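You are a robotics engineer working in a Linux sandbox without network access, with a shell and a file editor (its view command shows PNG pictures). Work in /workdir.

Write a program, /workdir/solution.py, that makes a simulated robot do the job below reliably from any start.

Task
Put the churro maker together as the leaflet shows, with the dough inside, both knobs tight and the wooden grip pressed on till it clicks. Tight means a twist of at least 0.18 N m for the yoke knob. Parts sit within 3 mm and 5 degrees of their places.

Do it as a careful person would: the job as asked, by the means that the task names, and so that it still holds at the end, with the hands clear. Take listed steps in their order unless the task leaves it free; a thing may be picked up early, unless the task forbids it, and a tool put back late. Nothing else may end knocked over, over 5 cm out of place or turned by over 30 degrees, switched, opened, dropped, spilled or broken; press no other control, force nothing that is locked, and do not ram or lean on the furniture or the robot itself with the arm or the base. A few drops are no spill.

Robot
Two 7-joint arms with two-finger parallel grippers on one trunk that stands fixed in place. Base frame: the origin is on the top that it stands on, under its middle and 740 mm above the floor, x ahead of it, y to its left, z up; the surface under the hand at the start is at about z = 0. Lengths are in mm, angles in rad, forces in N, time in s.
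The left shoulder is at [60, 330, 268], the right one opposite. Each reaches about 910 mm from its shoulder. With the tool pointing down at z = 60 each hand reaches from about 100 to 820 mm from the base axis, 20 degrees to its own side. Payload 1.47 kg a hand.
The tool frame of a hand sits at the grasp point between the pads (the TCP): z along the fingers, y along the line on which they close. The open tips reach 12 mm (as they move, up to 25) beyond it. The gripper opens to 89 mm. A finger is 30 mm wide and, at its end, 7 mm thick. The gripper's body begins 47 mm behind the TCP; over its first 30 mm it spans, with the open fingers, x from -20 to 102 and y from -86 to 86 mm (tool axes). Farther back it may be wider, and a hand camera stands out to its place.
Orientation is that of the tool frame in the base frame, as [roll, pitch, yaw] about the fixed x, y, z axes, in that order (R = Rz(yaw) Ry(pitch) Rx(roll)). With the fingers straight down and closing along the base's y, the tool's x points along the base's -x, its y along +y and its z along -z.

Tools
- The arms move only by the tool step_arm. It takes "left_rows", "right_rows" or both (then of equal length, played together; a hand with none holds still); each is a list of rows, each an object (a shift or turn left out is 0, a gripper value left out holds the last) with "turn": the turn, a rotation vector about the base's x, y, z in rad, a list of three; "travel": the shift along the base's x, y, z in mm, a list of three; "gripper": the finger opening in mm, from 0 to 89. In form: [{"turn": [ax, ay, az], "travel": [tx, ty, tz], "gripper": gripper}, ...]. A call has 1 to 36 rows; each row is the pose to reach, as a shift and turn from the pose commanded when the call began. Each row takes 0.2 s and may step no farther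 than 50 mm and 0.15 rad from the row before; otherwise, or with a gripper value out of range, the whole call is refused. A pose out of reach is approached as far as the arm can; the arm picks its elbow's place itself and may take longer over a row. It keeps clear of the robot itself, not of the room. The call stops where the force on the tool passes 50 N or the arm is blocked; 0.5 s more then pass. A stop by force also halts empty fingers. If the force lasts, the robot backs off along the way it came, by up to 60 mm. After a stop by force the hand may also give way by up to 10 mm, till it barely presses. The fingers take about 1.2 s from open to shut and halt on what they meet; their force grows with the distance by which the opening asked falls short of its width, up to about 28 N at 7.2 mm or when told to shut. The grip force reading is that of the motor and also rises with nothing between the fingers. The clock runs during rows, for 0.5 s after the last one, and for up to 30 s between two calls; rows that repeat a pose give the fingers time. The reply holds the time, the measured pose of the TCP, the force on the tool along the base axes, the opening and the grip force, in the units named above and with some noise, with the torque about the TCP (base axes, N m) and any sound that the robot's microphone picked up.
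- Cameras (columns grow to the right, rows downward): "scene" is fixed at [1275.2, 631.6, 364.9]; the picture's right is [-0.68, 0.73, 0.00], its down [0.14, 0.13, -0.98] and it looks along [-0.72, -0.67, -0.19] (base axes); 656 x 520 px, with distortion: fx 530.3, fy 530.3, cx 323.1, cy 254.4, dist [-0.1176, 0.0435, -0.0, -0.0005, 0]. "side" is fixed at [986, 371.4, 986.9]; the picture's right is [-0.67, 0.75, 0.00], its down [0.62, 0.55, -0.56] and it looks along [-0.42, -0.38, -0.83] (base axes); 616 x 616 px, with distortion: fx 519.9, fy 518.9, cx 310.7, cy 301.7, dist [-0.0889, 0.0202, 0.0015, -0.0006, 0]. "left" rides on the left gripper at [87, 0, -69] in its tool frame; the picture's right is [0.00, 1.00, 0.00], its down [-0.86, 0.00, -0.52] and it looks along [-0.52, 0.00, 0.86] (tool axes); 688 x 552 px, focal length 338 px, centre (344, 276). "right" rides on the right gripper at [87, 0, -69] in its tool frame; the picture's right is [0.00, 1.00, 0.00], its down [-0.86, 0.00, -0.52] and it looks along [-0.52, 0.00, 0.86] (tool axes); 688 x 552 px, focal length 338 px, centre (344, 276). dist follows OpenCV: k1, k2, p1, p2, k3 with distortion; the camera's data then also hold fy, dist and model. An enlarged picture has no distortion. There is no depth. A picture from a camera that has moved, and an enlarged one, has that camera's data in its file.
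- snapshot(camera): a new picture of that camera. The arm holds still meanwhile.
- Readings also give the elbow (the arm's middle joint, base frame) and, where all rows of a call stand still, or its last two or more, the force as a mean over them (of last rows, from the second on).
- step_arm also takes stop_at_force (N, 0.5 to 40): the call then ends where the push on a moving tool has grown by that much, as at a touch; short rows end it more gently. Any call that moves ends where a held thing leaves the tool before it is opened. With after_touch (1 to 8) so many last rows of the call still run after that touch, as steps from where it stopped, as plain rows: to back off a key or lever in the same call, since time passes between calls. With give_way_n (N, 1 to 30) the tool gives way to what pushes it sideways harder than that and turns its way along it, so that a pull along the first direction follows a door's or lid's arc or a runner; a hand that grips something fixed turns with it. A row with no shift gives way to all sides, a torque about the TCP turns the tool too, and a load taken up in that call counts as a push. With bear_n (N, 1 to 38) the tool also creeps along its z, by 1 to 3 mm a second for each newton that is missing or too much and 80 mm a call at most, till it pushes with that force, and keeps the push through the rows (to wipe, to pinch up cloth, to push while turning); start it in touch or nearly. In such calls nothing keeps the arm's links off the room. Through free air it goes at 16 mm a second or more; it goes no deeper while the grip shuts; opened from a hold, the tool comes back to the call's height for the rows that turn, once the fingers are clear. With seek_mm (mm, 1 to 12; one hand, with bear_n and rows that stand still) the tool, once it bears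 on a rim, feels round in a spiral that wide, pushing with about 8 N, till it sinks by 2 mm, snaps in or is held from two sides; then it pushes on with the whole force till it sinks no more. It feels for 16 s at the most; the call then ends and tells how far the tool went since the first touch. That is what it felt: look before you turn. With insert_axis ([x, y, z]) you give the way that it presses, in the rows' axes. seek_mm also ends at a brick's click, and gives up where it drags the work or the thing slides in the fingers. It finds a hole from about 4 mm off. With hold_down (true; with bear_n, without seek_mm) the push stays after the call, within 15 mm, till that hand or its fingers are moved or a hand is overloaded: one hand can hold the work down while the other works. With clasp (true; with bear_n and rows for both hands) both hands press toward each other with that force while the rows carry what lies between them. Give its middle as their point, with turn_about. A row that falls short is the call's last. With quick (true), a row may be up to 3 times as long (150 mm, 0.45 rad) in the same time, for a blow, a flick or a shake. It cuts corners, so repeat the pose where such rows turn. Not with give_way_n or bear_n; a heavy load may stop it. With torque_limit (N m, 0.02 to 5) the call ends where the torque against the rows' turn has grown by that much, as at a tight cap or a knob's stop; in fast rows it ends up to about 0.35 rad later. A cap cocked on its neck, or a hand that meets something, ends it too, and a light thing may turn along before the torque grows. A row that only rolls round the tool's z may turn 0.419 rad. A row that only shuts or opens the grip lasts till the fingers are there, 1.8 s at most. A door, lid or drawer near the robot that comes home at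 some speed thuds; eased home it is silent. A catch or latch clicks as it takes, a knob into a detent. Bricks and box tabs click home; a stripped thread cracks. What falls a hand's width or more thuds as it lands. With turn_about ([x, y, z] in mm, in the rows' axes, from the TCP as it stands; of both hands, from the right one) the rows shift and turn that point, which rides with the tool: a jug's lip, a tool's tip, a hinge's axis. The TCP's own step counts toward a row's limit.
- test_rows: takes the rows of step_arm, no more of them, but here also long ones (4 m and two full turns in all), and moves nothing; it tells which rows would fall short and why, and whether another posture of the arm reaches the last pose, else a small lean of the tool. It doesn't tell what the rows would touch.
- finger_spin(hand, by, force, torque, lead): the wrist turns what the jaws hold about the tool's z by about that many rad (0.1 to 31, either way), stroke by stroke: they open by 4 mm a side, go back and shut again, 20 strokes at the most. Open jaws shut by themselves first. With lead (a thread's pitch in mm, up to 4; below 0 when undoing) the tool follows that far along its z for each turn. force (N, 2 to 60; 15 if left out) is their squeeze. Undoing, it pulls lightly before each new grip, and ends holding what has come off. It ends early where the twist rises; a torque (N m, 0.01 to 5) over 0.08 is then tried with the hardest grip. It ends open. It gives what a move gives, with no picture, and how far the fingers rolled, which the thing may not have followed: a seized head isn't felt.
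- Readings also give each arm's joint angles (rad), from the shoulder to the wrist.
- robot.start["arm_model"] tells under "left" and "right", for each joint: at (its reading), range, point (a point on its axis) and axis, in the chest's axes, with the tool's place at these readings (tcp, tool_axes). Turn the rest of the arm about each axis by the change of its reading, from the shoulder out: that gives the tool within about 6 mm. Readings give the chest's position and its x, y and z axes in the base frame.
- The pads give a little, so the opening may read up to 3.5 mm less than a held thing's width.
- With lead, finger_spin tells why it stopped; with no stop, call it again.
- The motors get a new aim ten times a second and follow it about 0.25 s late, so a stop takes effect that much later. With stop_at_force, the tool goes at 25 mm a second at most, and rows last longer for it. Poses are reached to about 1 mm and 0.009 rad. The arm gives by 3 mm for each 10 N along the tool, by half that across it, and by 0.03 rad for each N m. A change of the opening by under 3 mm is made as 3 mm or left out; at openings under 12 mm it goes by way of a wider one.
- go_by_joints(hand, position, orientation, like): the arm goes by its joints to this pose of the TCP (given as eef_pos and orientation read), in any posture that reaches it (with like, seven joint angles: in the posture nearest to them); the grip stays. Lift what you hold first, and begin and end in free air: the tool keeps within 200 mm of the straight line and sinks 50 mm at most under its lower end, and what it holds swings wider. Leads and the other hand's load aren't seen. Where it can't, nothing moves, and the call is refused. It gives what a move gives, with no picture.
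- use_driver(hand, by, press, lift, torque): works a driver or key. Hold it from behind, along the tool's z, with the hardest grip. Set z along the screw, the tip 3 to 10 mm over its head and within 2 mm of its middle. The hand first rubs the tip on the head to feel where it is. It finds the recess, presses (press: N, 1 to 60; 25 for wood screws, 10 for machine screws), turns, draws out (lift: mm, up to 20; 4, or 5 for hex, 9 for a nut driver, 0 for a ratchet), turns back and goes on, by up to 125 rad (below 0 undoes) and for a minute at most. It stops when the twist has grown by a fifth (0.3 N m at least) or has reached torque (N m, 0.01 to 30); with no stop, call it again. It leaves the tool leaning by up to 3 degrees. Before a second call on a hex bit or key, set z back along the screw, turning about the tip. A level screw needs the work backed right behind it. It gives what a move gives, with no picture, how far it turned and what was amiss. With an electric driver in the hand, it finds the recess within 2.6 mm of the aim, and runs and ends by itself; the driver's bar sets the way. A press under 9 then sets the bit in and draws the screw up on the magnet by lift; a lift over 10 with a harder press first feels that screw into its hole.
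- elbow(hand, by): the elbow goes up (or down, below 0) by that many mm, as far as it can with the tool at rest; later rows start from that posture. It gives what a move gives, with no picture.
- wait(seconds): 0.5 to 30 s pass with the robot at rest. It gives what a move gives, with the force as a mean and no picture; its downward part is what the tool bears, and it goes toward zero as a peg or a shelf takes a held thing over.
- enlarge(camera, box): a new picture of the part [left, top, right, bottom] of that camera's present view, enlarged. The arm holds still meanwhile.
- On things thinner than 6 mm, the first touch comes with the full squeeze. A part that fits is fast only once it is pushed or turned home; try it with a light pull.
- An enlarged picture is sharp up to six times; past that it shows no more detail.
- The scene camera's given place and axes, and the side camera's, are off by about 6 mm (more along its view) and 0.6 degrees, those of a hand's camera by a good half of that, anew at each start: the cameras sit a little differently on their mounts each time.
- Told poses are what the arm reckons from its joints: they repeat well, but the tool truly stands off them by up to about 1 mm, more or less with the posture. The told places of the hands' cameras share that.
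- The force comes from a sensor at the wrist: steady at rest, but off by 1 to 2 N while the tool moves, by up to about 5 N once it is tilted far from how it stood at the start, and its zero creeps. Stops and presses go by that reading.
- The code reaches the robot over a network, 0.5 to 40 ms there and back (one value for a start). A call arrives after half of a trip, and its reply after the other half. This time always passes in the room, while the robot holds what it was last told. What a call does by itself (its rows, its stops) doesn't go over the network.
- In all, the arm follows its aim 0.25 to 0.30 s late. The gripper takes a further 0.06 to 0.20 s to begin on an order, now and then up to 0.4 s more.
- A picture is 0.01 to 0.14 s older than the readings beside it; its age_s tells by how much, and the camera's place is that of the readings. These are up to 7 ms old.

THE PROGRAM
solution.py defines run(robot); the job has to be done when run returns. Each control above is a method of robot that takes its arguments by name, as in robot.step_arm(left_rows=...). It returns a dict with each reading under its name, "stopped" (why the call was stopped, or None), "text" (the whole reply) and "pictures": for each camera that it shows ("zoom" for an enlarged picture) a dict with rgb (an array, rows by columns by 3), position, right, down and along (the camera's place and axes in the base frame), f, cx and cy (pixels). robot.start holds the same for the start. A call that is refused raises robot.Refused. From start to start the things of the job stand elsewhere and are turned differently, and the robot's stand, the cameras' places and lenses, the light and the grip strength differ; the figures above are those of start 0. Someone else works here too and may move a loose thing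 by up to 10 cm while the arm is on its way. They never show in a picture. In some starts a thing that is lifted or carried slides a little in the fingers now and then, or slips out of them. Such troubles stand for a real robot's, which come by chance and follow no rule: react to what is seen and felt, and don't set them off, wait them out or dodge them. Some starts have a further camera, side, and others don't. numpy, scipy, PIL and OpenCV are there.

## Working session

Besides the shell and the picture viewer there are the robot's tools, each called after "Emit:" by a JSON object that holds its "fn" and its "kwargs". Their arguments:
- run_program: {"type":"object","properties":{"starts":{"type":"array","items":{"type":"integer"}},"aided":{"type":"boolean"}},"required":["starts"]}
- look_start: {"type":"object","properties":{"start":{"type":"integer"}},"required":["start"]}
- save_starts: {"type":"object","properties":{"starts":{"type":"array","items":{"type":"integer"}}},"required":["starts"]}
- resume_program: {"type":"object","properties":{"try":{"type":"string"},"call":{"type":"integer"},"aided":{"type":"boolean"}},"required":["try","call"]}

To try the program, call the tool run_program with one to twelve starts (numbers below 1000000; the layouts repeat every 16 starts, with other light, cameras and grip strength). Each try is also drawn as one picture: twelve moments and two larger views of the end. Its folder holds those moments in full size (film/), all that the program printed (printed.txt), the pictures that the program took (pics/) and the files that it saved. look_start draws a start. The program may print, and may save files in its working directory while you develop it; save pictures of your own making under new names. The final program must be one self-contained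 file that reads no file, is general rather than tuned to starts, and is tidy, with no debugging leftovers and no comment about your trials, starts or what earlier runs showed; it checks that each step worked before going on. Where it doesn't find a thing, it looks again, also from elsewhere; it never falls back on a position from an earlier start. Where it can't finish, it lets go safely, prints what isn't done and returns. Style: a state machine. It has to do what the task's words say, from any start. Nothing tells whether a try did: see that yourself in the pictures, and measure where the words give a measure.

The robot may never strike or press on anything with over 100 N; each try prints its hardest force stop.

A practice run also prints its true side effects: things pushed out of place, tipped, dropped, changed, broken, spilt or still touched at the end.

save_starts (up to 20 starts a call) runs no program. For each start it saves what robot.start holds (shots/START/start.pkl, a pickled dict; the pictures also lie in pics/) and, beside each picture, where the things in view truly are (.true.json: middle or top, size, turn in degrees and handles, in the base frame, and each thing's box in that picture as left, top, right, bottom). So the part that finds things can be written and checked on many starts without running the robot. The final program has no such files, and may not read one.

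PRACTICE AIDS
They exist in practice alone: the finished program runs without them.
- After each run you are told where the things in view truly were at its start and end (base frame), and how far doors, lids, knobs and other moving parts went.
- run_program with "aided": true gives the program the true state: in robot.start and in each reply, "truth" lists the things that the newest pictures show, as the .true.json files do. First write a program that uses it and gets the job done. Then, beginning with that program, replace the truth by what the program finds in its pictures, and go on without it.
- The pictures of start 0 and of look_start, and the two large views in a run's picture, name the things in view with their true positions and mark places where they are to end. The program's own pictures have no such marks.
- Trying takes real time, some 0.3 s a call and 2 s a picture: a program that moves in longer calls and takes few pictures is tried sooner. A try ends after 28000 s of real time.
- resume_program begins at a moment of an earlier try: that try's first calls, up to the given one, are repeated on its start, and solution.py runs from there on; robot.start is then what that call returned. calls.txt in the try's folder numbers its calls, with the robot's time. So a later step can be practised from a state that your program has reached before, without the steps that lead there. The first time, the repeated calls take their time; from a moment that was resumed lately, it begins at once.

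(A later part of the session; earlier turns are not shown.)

View /workdir/m.png

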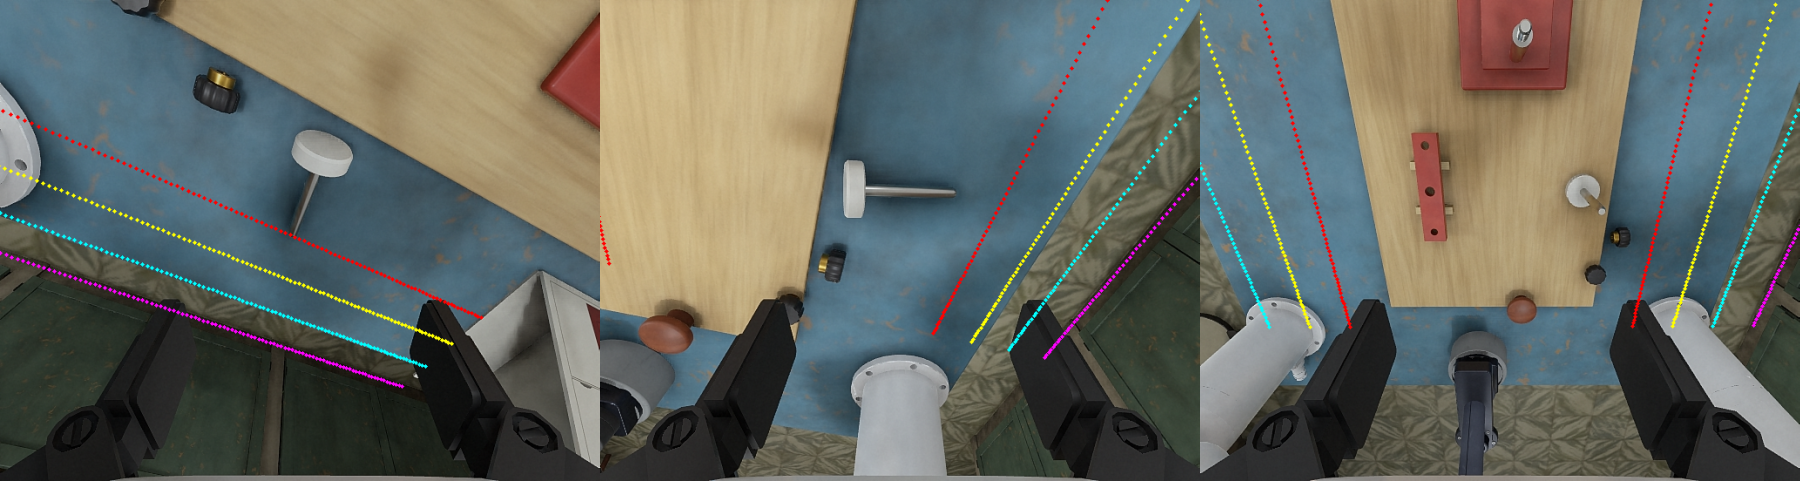

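Emit:
{"fn": "run_program", "kwargs": {"starts": [48]}}

```text
start 48: the program ran to its end; ended at 123 s after 200 calls; force stops 0; side effects: none; picture: runs/021_start48/film.png
truly, at the start (base frame, mm): star nozzle middle [643.0, -154.0, 34.0], turned 99.0 degrees; dough barrel middle [864.0, -12.0, 55.0], turned 70.0 degrees; roll of dough middle [634.0, 111.0, 41.0], turned 166.0 degrees; plunger middle [307.0, -160.0, 57.0], turned 77.0 degrees; yoke bar middle [310.0, 50.0, 30.0], turned -180.0 degrees; yoke knob middle [161.0, -135.0, 23.0], turned -35.0 degrees; yoke knob middle [263.0, -11.0, 23.0], turned -102.0 degrees; plunger grip middle [132.0, 9.0, 29.0], turned 175.0 degrees; churro maker frame middle [510.0, -55.0, 98.0], turned -180.0 degrees; churro work board middle [510.0, -25.0, 19.0], turned -180.0 degrees; leaflet middle [771.0, -320.0, 133.0], turned -178.0 degrees
truly, at the end (base frame, mm): star nozzle middle [643.0, -154.0, 34.0], turned 99.0 degrees; dough barrel middle [864.0, -12.0, 55.0], turned 70.0 degrees; roll of dough middle [634.0, 111.0, 41.0], turned 166.0 degrees; plunger middle [307.0, -160.0, 57.0], turned 77.0 degrees; yoke bar middle [310.0, 50.0, 30.0], turned -180.0 degrees; yoke knob middle [161.0, -135.0, 23.0], turned -35.0 degrees; yoke knob middle [263.0, -11.0, 23.0], turned -102.0 degrees; plunger grip middle [132.0, 9.0, 29.0], turned 175.0 degrees; churro maker frame middle [510.0, -55.0, 98.0], turned -180.0 degrees; churro work board middle [510.0, -25.0, 19.0], turned -180.0 degrees
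 z 260 [144. 215.] d142 he other arm | [170. 347.] d111 is stretched | [102. 141.] d194 he other arm
right [299.9, -0.3, 200.3] elbow [52.0, -321.0, 565.0] [0.698, -0.176, 0.234, 2.307, 0.047, 1.007, 2.103]
   yaw 1.2 z 45 [150. 206.] d153 he other arm | [190. 293.] d135 he other arm | [ 80. 157.] d174 he other arm
   yaw 1.2 z 150 [163. 188.] d175 he other arm | [178. 326.] d118 he other arm | [102. 141.] d194 he other arm
   yaw 1.2 z 260 [144. 215.] d142 he other arm | [182. 315.] d123 he other arm | [ 80. 157.] d174 he other arm
left [373.8, 652.2, 260.4] elbow [65.9, 361.9, 564.1] [-0.134, -0.106, -0.637, 2.042, -0.072, 1.187, 0.056]
right [299.9, 0.4, 199.5] elbow [64.0, -330.0, 566.1] [1.009, -0.173, -0.061, 2.313, -0.017, 1.0, -1.436]
   yaw -2.4 z 45 [157. 197.] d164 robot's body | [206. 250.] d167 robot's body | [ 80. 157.] d174 he other arm
   yaw -2.4 z 150 [183. 161.] d209 he other arm | [198. 271.] d150 he other arm | [133. 119.] d223 he other arm
   yaw -2.4 z 260 [183. 161.] d209 he other arm | [170. 347.] d111 is stretched | [140. 114.] d230 he other arm
right [300.6, 0.4, 200.1] elbow [60.9, -327.9, 566.0] [0.93, -0.171, 0.01, 2.309, 0.003, 1.002, -0.663]
   yaw -1.6 z 45 [144. 215.] d142 he other arm | [190. 293.] d135 robot's body | [ 80. 157.] d174 he other arm
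   yaw -1.6 z 150 [157. 197.] d164 he other arm | [186. 304.] d129 he other arm | [118. 130.] d208 he other arm
   yaw -1.6 z 260 [157. 197.] d164 he other arm | [174. 337.] d114 he other arm | [125. 125.] d215 he other arm
right [300.1, -0.3, 200.0] elbow [53.9, -324.1, 565.9] [0.773, -0.178, 0.161, 2.314, 0.037, 1.0, 0.908]
   yaw 0 z 45 [144. 215.] d142 he other arm | [182. 315.] d123 he other arm | [ 80. 157.] d174 he other arm
   yaw 0 z 150 [157. 197.] d164 he other arm | [182. 315.] d123 he other arm | [ 95. 147.] d187 he other arm
   yaw 0 z 260 [150. 206.] d153 he other arm | [170. 347.] d111 is stretched | [102. 141.] d194 he other arm
right [300.1, -0.1, 200.5] elbow [48.9, -320.0, 565.1] [0.651, -0.18, 0.278, 2.309, 0.059, 1.007, 2.093]
   yaw 1.2 z 45 [144. 215.] d142 he other arm | [186. 304.] d129 robot's body | [ 80. 157.] d174 he other arm
   yaw 1.2 z 150 [150. 206.] d153 he other arm | [182. 315.] d123 he other arm | [ 95. 147.] d187 he other arm
   yaw 1.2 z 260 [157. 197.] d164 he other arm | [170. 347.] d111 is stretched | [ 95. 147.] d187 he other arm
left [338.3, 617.2, 260.2] elbow [9.0, 351.2, 561.0] [-0.157, -0.309, -0.576, 2.21, -0.182, 1.196, 0.161]
```

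```bash
cd /workdir; cat runs/021_start48/printed.txt | cut -c1-150 | head -80
```

```text
left [330.4, 99.8, 300.0] elbow [-27.2, 334.2, 553.0] [0.26, -0.457, 0.365, 2.241, 0.159, 1.333, 0.55]
right [238.1, -532.8, 329.9] elbow [-123.1, -321.0, 501.9] [-0.171, -0.824, -0.429, 2.344, -0.311, 1.573, 0.377]
left [299.6, -0.4, 199.9] elbow [51.0, 320.1, 565.0] [0.672, -0.175, 0.264, 2.307, 0.049, 1.007, -1.497]
   yaw -2.4 z 45 [ 157. -197.] d164 robot's body | [ 210. -239.] d176 robot's body | [  80. -157.] d174 he other arm
   yaw -2.4 z 150 [ 189. -152.] d220 he other arm | [ 198. -271.] d150 he other arm | [ 125. -125.] d215 he other arm
   yaw -2.4 z 260 [ 163. -188.] d175 he other arm | [ 170. -347.] d111 is stretched | [ 125. -125.] d215 he other arm
left [300.1, 0.7, 200.6] elbow [46.0, 319.0, 565.1] [0.599, -0.185, 0.326, 2.311, 0.072, 1.005, -0.714]
   yaw -1.6 z 45 [ 150. -206.] d153 he other arm | [ 190. -293.] d135 robot's body | [  80. -157.] d174 he other arm
   yaw -1.6 z 150 [ 157. -197.] d164 he other arm | [ 186. -304.] d129 he other arm | [ 125. -125.] d215 he other arm
   yaw -1.6 z 260 [ 150. -206.] d153 he other arm | [ 174. -337.] d114 he other arm | [  95. -147.] d187 he other arm
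left [300.0, 0.2, 200.1] elbow [40.0, 313.0, 564.9] [0.447, -0.194, 0.475, 2.309, 0.105, 1.009, 0.859]
   yaw 0 z 45 [ 150. -206.] d153 he other arm | [ 186. -304.] d129 robot's body | [  80. -157.] d174 he other arm
   yaw 0 z 150 [ 157. -197.] d164 he other arm | [ 186. -304.] d129 he other arm | [  87. -152.] d180 he other arm
   yaw 0 z 260 [ 137. -224.] d131 he other arm | [ 170. -347.] d111 is stretched | [  95. -147.] d187 he other arm
left [299.8, 0.2, 199.6] elbow [34.0, 307.1, 563.9] [0.319, -0.206, 0.595, 2.306, 0.138, 1.016, 2.032]
   yaw 1.2 z 45 [ 150. -206.] d153 he other arm | [ 186. -304.] d129 robot's body | [  80. -157.] d174 he other arm
   yaw 1.2 z 150 [ 157. -197.] d164 he other arm | [ 178. -326.] d118 he other arm | [  95. -147.] d187 he other arm
   yaw 1.2 z 260 [ 144. -215.] d142 he other arm | [ 178. -326.] d118 he other arm | [  80. -157.] d174 he other arm
right [373.2, -652.9, 259.9] elbow [62.1, -368.0, 563.0] [0.04, -0.122, -0.803, 2.04, -0.098, 1.189, 0.077]
left [300.1, -0.6, 200.1] elbow [50.0, 319.1, 564.8] [0.651, -0.176, 0.281, 2.307, 0.056, 1.005, -1.501]
   yaw -2.4 z 45 [ 157. -197.] d164 robot's body | [ 210. -239.] d176 robot's body | [  72. -163.] d168 he other arm
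   yaw -2.4 z 150 [ 176. -170.] d198 he other arm | [ 202. -261.] d158 he other arm | [ 133. -119.] d223 he other arm
   yaw -2.4 z 260 [ 176. -170.] d198 he other arm | [ 170. -347.] d111 is stretched | [ 133. -119.] d223 he other arm
left [299.8, -0.3, 200.6] elbow [45.9, 318.1, 565.0] [0.581, -0.185, 0.346, 2.311, 0.073, 1.004, -0.717]
   yaw -1.6 z 45 [ 144. -215.] d142 robot's body | [ 190. -293.] d135 robot's body | [  72. -163.] d168 he other arm
   yaw -1.6 z 150 [ 144. -215.] d142 he other arm | [ 186. -304.] d129 he other arm | [ 110. -136.] d201 he other arm
   yaw -1.6 z 260 [ 150. -206.] d153 he other arm | [ 178. -326.] d118 he other arm | [ 118. -130.] d208 he other arm
left [300.0, -0.1, 199.9] elbow [38.9, 312.2, 564.0] [0.429, -0.195, 0.492, 2.311, 0.108, 1.005, 0.853]
   yaw 0 z 45 [ 137. -224.] d131 he other arm | [ 186. -304.] d129 robot's body | [  72. -163.] d168 he other arm
   yaw 0 z 150 [ 150. -206.] d153 he other arm | [ 182. -315.] d123 he other arm | [  87. -152.] d180 he other arm
   yaw 0 z 260 [ 150. -206.] d153 he other arm | [ 170. -347.] d111 is stretched | [  95. -147.] d187 he other arm
left [299.9, 0.1, 200.1] elbow [32.0, 307.2, 563.0] [0.3, -0.213, 0.613, 2.309, 0.145, 1.012, 2.026]
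   yaw 1.2 z 45 [ 137. -224.] d131 he other arm | [ 186. -304.] d129 robot's body | [  72. -163.] d168 he other arm
   yaw 1.2 z 150 [ 144. -215.] d142 he other arm | [ 182. -315.] d123 he other arm | [  95. -147.] d187 he other arm
   yaw 1.2 z 260 [ 144. -215.] d142 he other arm | [ 170. -347.] d111 he other arm | [  87. -152.] d180 he other arm
right [339.0, -617.1, 260.3] elbow [-0.0, -363.9, 558.0] [-0.002, -0.34, -0.709, 2.203, -0.236, 1.211, 0.201]
left [349.8, 500.6, 299.6] elbow [-47.0, 341.2, 545.9] [-0.077, -0.531, -0.363, 2.293, -0.182, 1.351, 0.145]
right [329.7, -100.1, 300.1] elbow [-3.0, -369.1, 556.1] [0.614, -0.428, 0.079, 2.248, 0.03, 1.318, 0.681]
right [329.9, -100.3, 300.0] elbow [-3.0, -369.1, 556.1] [0.613, -0.428, 0.073, 2.248, 0.037, 1.318, 0.674]
left [238.3, 533.3, 329.9] elbow [-112.1, 303.0, 509.0] [-0.269, -0.789, -0.377, 2.344, -0.26, 1.553, 0.318]
right [300.5, 0.4, 199.7] elbow [61.9, -328.9, 566.1] [0.976, -0.171, -0.031, 2.311, -0.01, 1.0, -1.447]
   yaw -2.4 z 45 [157. 197.] d164 he other arm | [206. 250.] d167 robot's body | [ 80. 157.] d174 he other arm
   yaw -2.4 z 150 [189. 152.] d220 he other arm | [214. 228.] d185 he other arm | [110. 136.] d201 he other arm
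   yaw -2.4 z 260 [170. 179.] d187 he other arm | [170. 347.] d111 is stretched | [133. 119.] d223 he other arm
right [299.3, -0.1, 200.1] elbow [58.8, -328.0, 565.9] [0.899, -0.175, 0.042, 2.313, 0.009, 1.002, -0.67]
   yaw -1.6 z 45 [150. 206.] d153 he other arm | [190. 293.] d135 he other arm | [ 80. 157.] d174 he other arm
   yaw -1.6 z 150 [157. 197.] d164 he other arm | [186. 304.] d129 he other arm | [133. 119.] d223 he other arm
   yaw -1.6 z 260 [157. 197.] d164 he other arm | [186. 304.] d129 he other arm | [110. 136.] d201 he other arm
right [299.7, 0.1, 199.6] elbow [55.9, -325.1, 566.0] [0.82, -0.173, 0.119, 2.311, 0.021, 1.002, 0.922]
   yaw 0 z 45 [150. 206.] d153 he other arm | [182. 315.] d123 robot's body | [ 80. 157.] d174 he other arm
   yaw 0 z 150 [163. 188.] d175 he other arm | [190. 293.] d135 he other arm | [ 95. 147.] d187 he other arm
   yaw 0 z 260 [144. 215.] d142 he other arm | [170. 347.] d111 is stretched | [102. 141.] d194 he other arm
right [299.9, -0.3, 200.3] elbow [52.0, -321.0, 565.0] [0.698, -0.176, 0.234, 2.307, 0.047, 1.007, 2.103]
   yaw 1.2 z 45 [150. 206.] d153 he other arm | [190. 293.] d135 he other arm | [ 80. 157.] d174 he other arm
   yaw 1.2 z 150 [163. 188.] d175 he other arm | [178. 326.] d118 he other arm | [102. 141.] d194 he other arm
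   yaw 1.2 z 260 [144. 215.] d142 he other arm | [182. 315.] d123 he other arm | [ 80. 157.] d174 he other arm
left [373.8, 652.2, 260.4] elbow [65.9, 361.9, 564.1] [-0.134, -0.106, -0.637, 2.042, -0.072, 1.187, 0.056]
right [299.9, 0.4, 199.5] elbow [64.0, -330.0, 566.1] [1.009, -0.173, -0.061, 2.313, -0.017, 1.0, -1.436]
   yaw -2.4 z 45 [157. 197.] d164 robot's body | [206. 250.] d167 robot's body | [ 80. 157.] d174 he other arm
   yaw -2.4 z 150 [183. 161.] d209 he other arm | [198. 271.] d150 he other arm | [133. 119.] d223 he other arm
   yaw -2.4 z 260 [183. 161.] d209 he other arm | [170. 347.] d111 is stretched | [140. 114.] d230 he other arm
right [300.6, 0.4, 200.1] elbow [60.9, -327.9, 566.0] [0.93, -0.171, 0.01, 2.309, 0.003, 1.002, -0.663]
   yaw -1.6 z 45 [144. 215.] d142 he other arm | [190. 293.] d135 robot's body | [ 80. 157.] d174 he other arm
   yaw -1.6 z 150 [157. 197.] d164 he other arm | [186. 304.] d129 he other arm | [118. 130.] d208 he other arm
   yaw -1.6 z 260 [157. 197.] d164 he other arm | [174. 337.] d114 he other arm | [125. 125.] d215 he other arm
right [300.1, -0.3, 200.0] elbow [53.9, -324.1, 565.9] [0.773, -0.178, 0.161, 2.314, 0.037, 1.0, 0.908]
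   yaw 0 z 45 [144. 215.] d142 he other arm | [182. 315.] d123 he other arm | [ 80. 157.] d174 he other arm
   yaw 0 z 150 [157. 197.] d164 he other arm | [182. 315.] d123 he other arm | [ 95. 147.] d187 he other arm
   yaw 0 z 260 [150. 206.] d153 he other arm | [170. 347.] d111 is stretched | [102. 141.] d194 he other arm
right [300.1, -0.1, 200.5] elbow [48.9, -320.0, 565.1] [0.651, -0.18, 0.278, 2.309, 0.059, 1.007, 2.093]
   yaw 1.2 z 45 [144. 215.] d142 he other arm | [186. 304.] d129 robot's body | [ 80. 157.] d174 he other arm
   yaw 1.2 z 150 [150. 206.] d153 he other arm | [182. 315.] d123 he other arm | [ 95. 147.] d187 he other arm
   yaw 1.2 z 260 [157. 197.] d164 he other arm | [170. 347.] d111 is stretched | [ 95. 147.] d187 he other arm
left [338.3, 617.2, 260.2] elbow [9.0, 351.2, 561.0] [-0.157, -0.309, -0.576, 2.21, -0.182, 1.196, 0.161]
```

```bash
cd /workdir/dev; ls; cat build.sh; wc -l p*.py; cat p1_geom.py p2_shapes.py
```

```text
bak
base0.py
build.sh
collect.py
data.py
dbg.py
dims.py
ed.py
exp.py
fits.py
inj.py
lib.py
log.sh
mont.py
p1_geom.py
p2_shapes.py
p3_vision.py
p4_find.py
p5_plan.py
p6_arm.py
p7_cell.py
p8_job.py
parts.py
rect.py
res.py
resume.py
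t.py
t_bias.py
t_cal.py
t_col.py
t_dim.py
t_dim2.py
t_find.py
t_frame.py
t_knob.py
t_knob2.py
t_meas.py
t_parts.py
t_plan.py
t_ver.py
x.py
#!/bin/bash
cd /workdir/dev; cat p[1-9]_*.py > ../solution.py; [ "$1" = clean ] || cat dbg.py "$@" >> ../solution.py; python -m py_compile ../solution.py && wc -l ../solution.py
   90 p1_geom.py
  180 p2_shapes.py
  268 p3_vision.py
  229 p4_find.py
  350 p5_plan.py
  129 p6_arm.py
  215 p7_cell.py
  339 p8_job.py
   11 parts.py
 1811 total
"""Puts the churro maker together: nozzle, barrel, dough, plunger, yoke, two knobs, grip.

Lengths are in mm, angles in rad, forces in N. Poses are 4x4 matrices in the robot's base frame.
A part's own frame has its origin in the middle of its foot and z along its axis.
"""
import heapq
from contextlib import contextmanager
from dataclasses import dataclass, field, replace
from enum import Enum, auto
from functools import cached_property, lru_cache
from itertools import islice, product

import cv2
import numpy as np
from scipy.spatial.transform import Rotation

UP = np.array([0.0, 0.0, 1.0])


# ---------------------------------------------------------------- geometry

def unit(v):
    return v / np.maximum(np.linalg.norm(v, axis=-1, keepdims=True), 1e-9)


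def wrap(angle):
    return (angle + np.pi) % (2 * np.pi) - np.pi


def turn(vector):
    return cv2.Rodrigues(np.asarray(vector, float))[0]


def turn_between(a, b):
    """The rotation vector that takes the axes b to the axes a."""
    return Rotation.from_matrix(a[:3, :3] @ b[:3, :3].T).as_rotvec()


def pose(place=(0, 0, 0), axes=np.eye(3)):
    result = np.eye(4)
    result[:3, :3], result[:3, 3] = axes, place
    return result


def inverse(p):
    return pose(-p[:3, :3].T @ p[:3, 3], p[:3, :3].T)


def shifted(p, by):
    return pose(p[:3, 3] + by, p[:3, :3])


def apply(p, points):
    return np.asarray(points, float) @ p[:3, :3].T + p[:3, 3]


def lean_to(direction):
    """The level rotation vector that takes UP to the direction."""
    axis = np.cross(UP, direction)
    size = np.linalg.norm(axis)
    return (axis / size if size > 1e-9 else np.array([1.0, 0, 0])) * np.arctan2(size, direction[2])


def tilt_of(p):
    return np.arccos(np.clip(p[2, 2], -1, 1))


def heading(vector):
    return np.arctan2(vector[1], vector[0])


def tool_axes(yaw, lean=(0, 0, 0)):
    """Fingers down with the camera's side toward yaw, then leant by a level rotation vector."""
    return turn(lean) @ turn(UP * yaw) @ np.diag([1.0, -1.0, -1.0])


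def yaw_and_lean(tool):
    lean = lean_to(-tool[:3, 2])
    return heading(turn(-lean) @ tool[:3, 0]), lean


def circle(radius, height, count, x=0.0):
    angle = np.arange(count) * 2 * np.pi / count
    return np.column_stack([x + radius * np.cos(angle), radius * np.sin(angle), np.full(count, float(height))])


def between(a, b, step):
    """Points strictly between a and b, about a step apart."""
    count = max(1, int(np.linalg.norm(b - a) / step))
    return a + (b - a) * ((np.arange(count) + 0.5) / count)[:, None]


# ---------------------------------------------------------------- shapes

@dataclass(eq=False)
class Block:
    """A convex solid: its corners for drawing, and the round-cornered box about it for distances."""
    colour: str
    corners: np.ndarray
    middle: np.ndarray
    half: np.ndarray
    rounding: float

    def distance(self, points):
        q = np.abs(points - self.middle) - self.half
        x, y, z = q[..., 0], q[..., 1], q[..., 2]
        side = np.hypot(np.maximum(x, 0), np.maximum(y, 0)) + np.minimum(np.maximum(x, y), 0) - self.rounding
        return np.hypot(np.maximum(side, 0), np.maximum(z, 0)) + np.minimum(np.maximum(side, z), 0)

    @cached_property
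    def skin(self):
        """Points all over the surface."""
        size = self.half + (self.rounding, self.rounding, 0)
        step = 5.0 if size.max() < 46 else 10.0
        grid = np.array(list(product(*[np.linspace(-s, s, int(2 * s / step) + 2) for s in size])))
        grid = grid[(np.abs(grid) > size - 1e-6).any(1)]
        if self.rounding:
            grid[:, :2] *= self.rounding / np.maximum(np.hypot(*grid[:, :2].T), self.rounding)[:, None]
        return grid + self.middle


@dataclass(eq=False)
class Rim:
    """A closed edge on a face that looks up (1) or down (-1); one in a bore shows only through its mouth."""
    loop: np.ndarray
    facing: int = 1
    mouth: np.ndarray = None


@dataclass(eq=False)
class Shape:
    blocks: list
    rims: list = ()
    mouth: np.ndarray = None    # of a hollow shape: the edge through which its inside shows

    def __post_init__(self):
        self.corners = np.vstack([block.corners for block in self.blocks])
        low, high = self.corners.min(0), self.corners.max(0)
        self.middle, self.height = (low + high) / 2, high[2]
        self.radius = np.linalg.norm(self.corners - self.middle, axis=1).max()
        self.is_round = self.blocks[0].rounding > 0

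    def distance(self, points):
        return np.min([block.distance(points) for block in self.blocks], axis=0)

    @cached_property
    def skin(self):
        points = np.vstack([block.skin for block in self.blocks])
        return points[self.distance(points) > -0.5]


def lathe(colour, *profile, x=0.0):
    """A turned solid from (radius, height) pairs."""
    radii, heights = np.array(profile, float).T
    corners = np.vstack([circle(r, h, 48 if r > 8 else 20, x) for r, h in profile])
    middle = np.array([x, 0, (heights.min() + heights.max()) / 2])
    return Block(colour, corners, middle, np.array([0, 0, np.ptp(heights) / 2]), radii.max())


def box(colour, xs, ys, zs, fillet=0.0):
    corners = np.array(list(product(xs, ys, zs)), float)
    middle, half = corners.mean(0), np.ptp(corners, axis=0) / 2
    if fillet:
        ball = unit(np.array(list(product((0, 1, 2), repeat=3))[1:], float)) - 1
        corners = (corners[:, None] + np.sign(corners - middle)[:, None] * fillet * ball).reshape(-1, 3)
    return Block(colour, corners, middle, half, 0.0)


def squeezed(shape, share):
    """A shape for drawing, narrowed along its y."""
    return Shape([replace(block, corners=block.corners * [1, share, 1]) for block in shape.blocks],
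                 [replace(rim, loop=rim.loop * [1, share, 1]) for rim in shape.rims])


def round_rim(radius, height, facing=1, x=0.0, mouth=None):
    return Rim(circle(radius, height, 48, x), facing, None if mouth is None else circle(*mouth, 48, x))


def square_rim(x, y, height, facing=1):
    return Rim(np.array([[x, y, height], [-x, y, height], [-x, -y, height], [x, -y, height]], float), facing)


STUDS = (56.5, -56.5)
STUD_TOP = 171.0
THREAD_PITCH = 1.25
THREAD_LENGTH = 7.7     # how far a knob has to be screwed down once it has slid onto its stud
RELEASE = 10    # how far the fingers open to let go

FRAME = Shape(
    [box("red", (-85, 85), (-60, 60), (0, 12), 4.3), box("red", (-68.3, 68.3), (-32.8, 32.8), (44.6, 54.5))]
    + [lathe("steel", (6.9, 12), (6.9, 144.8), x=x) for x in STUDS]
    + [lathe("steel", (4, 145), (4, 169), (3, STUD_TOP), x=x) for x in STUDS],
    [round_rim(10.9, 54.5)] + [round_rim(r, h, x=x) for x in STUDS for r, h in ((6.9, 144.8), (3, STUD_TOP))])
BOARD = Shape([box("wood", (-400, 400), (-165, 165), (0, 12))], [square_rim(400, 165, 12)])
RING = Shape([lathe("wood", (23, 0), (23, 26))], [round_rim(23, 26), round_rim(11.5, 26)])
NOZZLE = Shape(
    [lathe("brass", (29, 21.7), (29, 43.7)), lathe("brass", (6.5, 0), (10, 12), (10, 21.7))],
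    [round_rim(25.6, 42.3), round_rim(4.4, 26, mouth=(25.6, 42.3))])
BARREL = Shape(
    [lathe("steel", (25.2, 0.3), (25.2, 84))],
    [round_rim(25.2, 84), round_rim(22.1, 84), round_rim(22, 0, mouth=(22.1, 84)),
     round_rim(25.2, 0.3, -1), round_rim(22, 0.3, -1)], circle(22.1, 84, 48))
DOUGH = Shape([lathe("cream", (17.1, 0), (19.5, 3.4), (19.5, 54.6), (17.1, 58))],
              [round_rim(17.1, 58), round_rim(17.1, 0, -1)])
PLUNGER = Shape(
    [lathe("white", (20, 0), (21.7, 2), (21.7, 12)), lathe("steel", (4.85, 12), (4.85, 87.5), (3.7, 90))],
    [round_rim(3.7, 90)])
YOKE = Shape(
    [box("red", (-70.2, 70.2), (-14.7, 14.7), (0, 12))],
    [round_rim(r, 12, x=x) for r, x in ((4.75, STUDS[0]), (6.1, 0), (4.75, STUDS[1]))])
KNOB = Shape([lathe("black", (13, 7), (14.2, 8.7), (14.2, 19.3), (12.7, 21)),
              lathe("brass", (8.5, 0), (9, 0.5), (9, 7))], [round_rim(13, 21)])
GRIP = Shape([lathe("brown", (13, 14), (21, 17.3), (22.9, 19.6), (22.9, 25.7), (20.9, 29.4), (11, 33)),
              lathe("brown", (13, 0), (13, 14))])


LEAFLET = Shape([box("white", (-210, 210), (0, 3), (0, 292))])
LEAFLET_LEAN = 0.44
SUPPORTS = Shape([box("wood", (x - 5, x + 5), (-25, 25), (-12, 2)) for x in (-30, 30)])
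SHOULDERS = {"left": np.array([60.0, 330.0, 268.0]), "right": np.array([60.0, -330.0, 268.0])}
ROBOT = [(Shape([lathe("grey", (48, 0), (48, 70)), lathe("black", (35, 70), (35, 400))]), pose())] + [
    (Shape([lathe("white", (68, 0), (68, 330))]), pose(shoulder * [1, 1, 0])) for shoulder in SHOULDERS.values()]


@dataclass(eq=False)
class Kind:
    """A kind of part: how it looks, lies and is held, and where it goes."""
    name: str
    shape: Shape
    colour: str
    tilts: tuple    # the tilts, in degrees, at which it comes to rest
    width: float    # between the fingers
    tips: tuple     # heights for the finger tips when it is taken along its axis
    waist: float    # the height at which it is taken aslant
    seat: float     # the height of its foot in the frame
    lead: float     # how far above its seat it could first catch on something

    @property
    def is_round(self):
        return self.shape.is_round


NOZZLE_KIND = Kind("nozzle", NOZZLE, "brass", (0, 20, 46, 90, 180), 58, (26, 32), 33, 33.5, 21)
BARREL_KIND = Kind("barrel", BARREL, None, (0, 17, 90), 50, (50, 60), 60, 60.3, 18)
DOUGH_KIND = Kind("dough", DOUGH, None, (0, 20, 90), 39, (38, 43), 40, 60.0, 86)
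PLUNGER_KIND = Kind("plunger", PLUNGER, "white", (0, 19, 102), 10, (55, 65), 55, 118.0, 28)
YOKE_KIND = Kind("yoke", YOKE, "red", (0,), 30, (3,), 6, 145.0, 64)
KNOB_KIND = Kind("knob", KNOB, "black", (0, 25, 54, 90, 180), 29, (8, 11, 14), 15, 157.0, 14.5)
GRIP_KIND = Kind("grip", GRIP, "brown", (0, 20, 62, 140, 180), 46, (11, 15), 23, 195.0, 14)


def finger_reach(opening):
    """How far the finger tips stand beyond the TCP."""
    return float(np.interp(opening, (0, 30, 45, 58, 75, 89), (25, 24.7, 23.6, 21.8, 17.6, 12)))


@lru_cache(maxsize=None)
def gripper_shape(opening):
    """The fingers with their links, then body, back box, camera and wrist, in the tool frame."""
    tip, inner = finger_reach(opening), opening / 2
    blocks = []
    for side in (-1, 1):
        spans = ((15, 0, 7, 12, 0), (15, 0, 15, 40, 11), (15, 0, 19, 52, 38), (15, 0, 30, 66, 48),
                 (8, 15, 38, 70, 52), (8, 28, 47, 88, 60))
        blocks += [box("black", (-x, x), (side * (inner + y0), side * (inner + y1)), (tip - z0, tip - z1))
                   for x, y0, y1, z0, z1 in spans]
    blocks += [box("white", (-29, 29), (-54, 54), (-80, -47)), box("white", (-39, 39), (-54, 54), (-155, -80)),
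               box("black", (-61, -35), (-18, 18), (-124, -83)), box("black", (68, 103), (-15, 15), (-102, -62)),
               box("black", (39, 72), (-7, 7), (-138, -92)), lathe("white", (56, -290), (56, -155))]
    return Shape(blocks)
```

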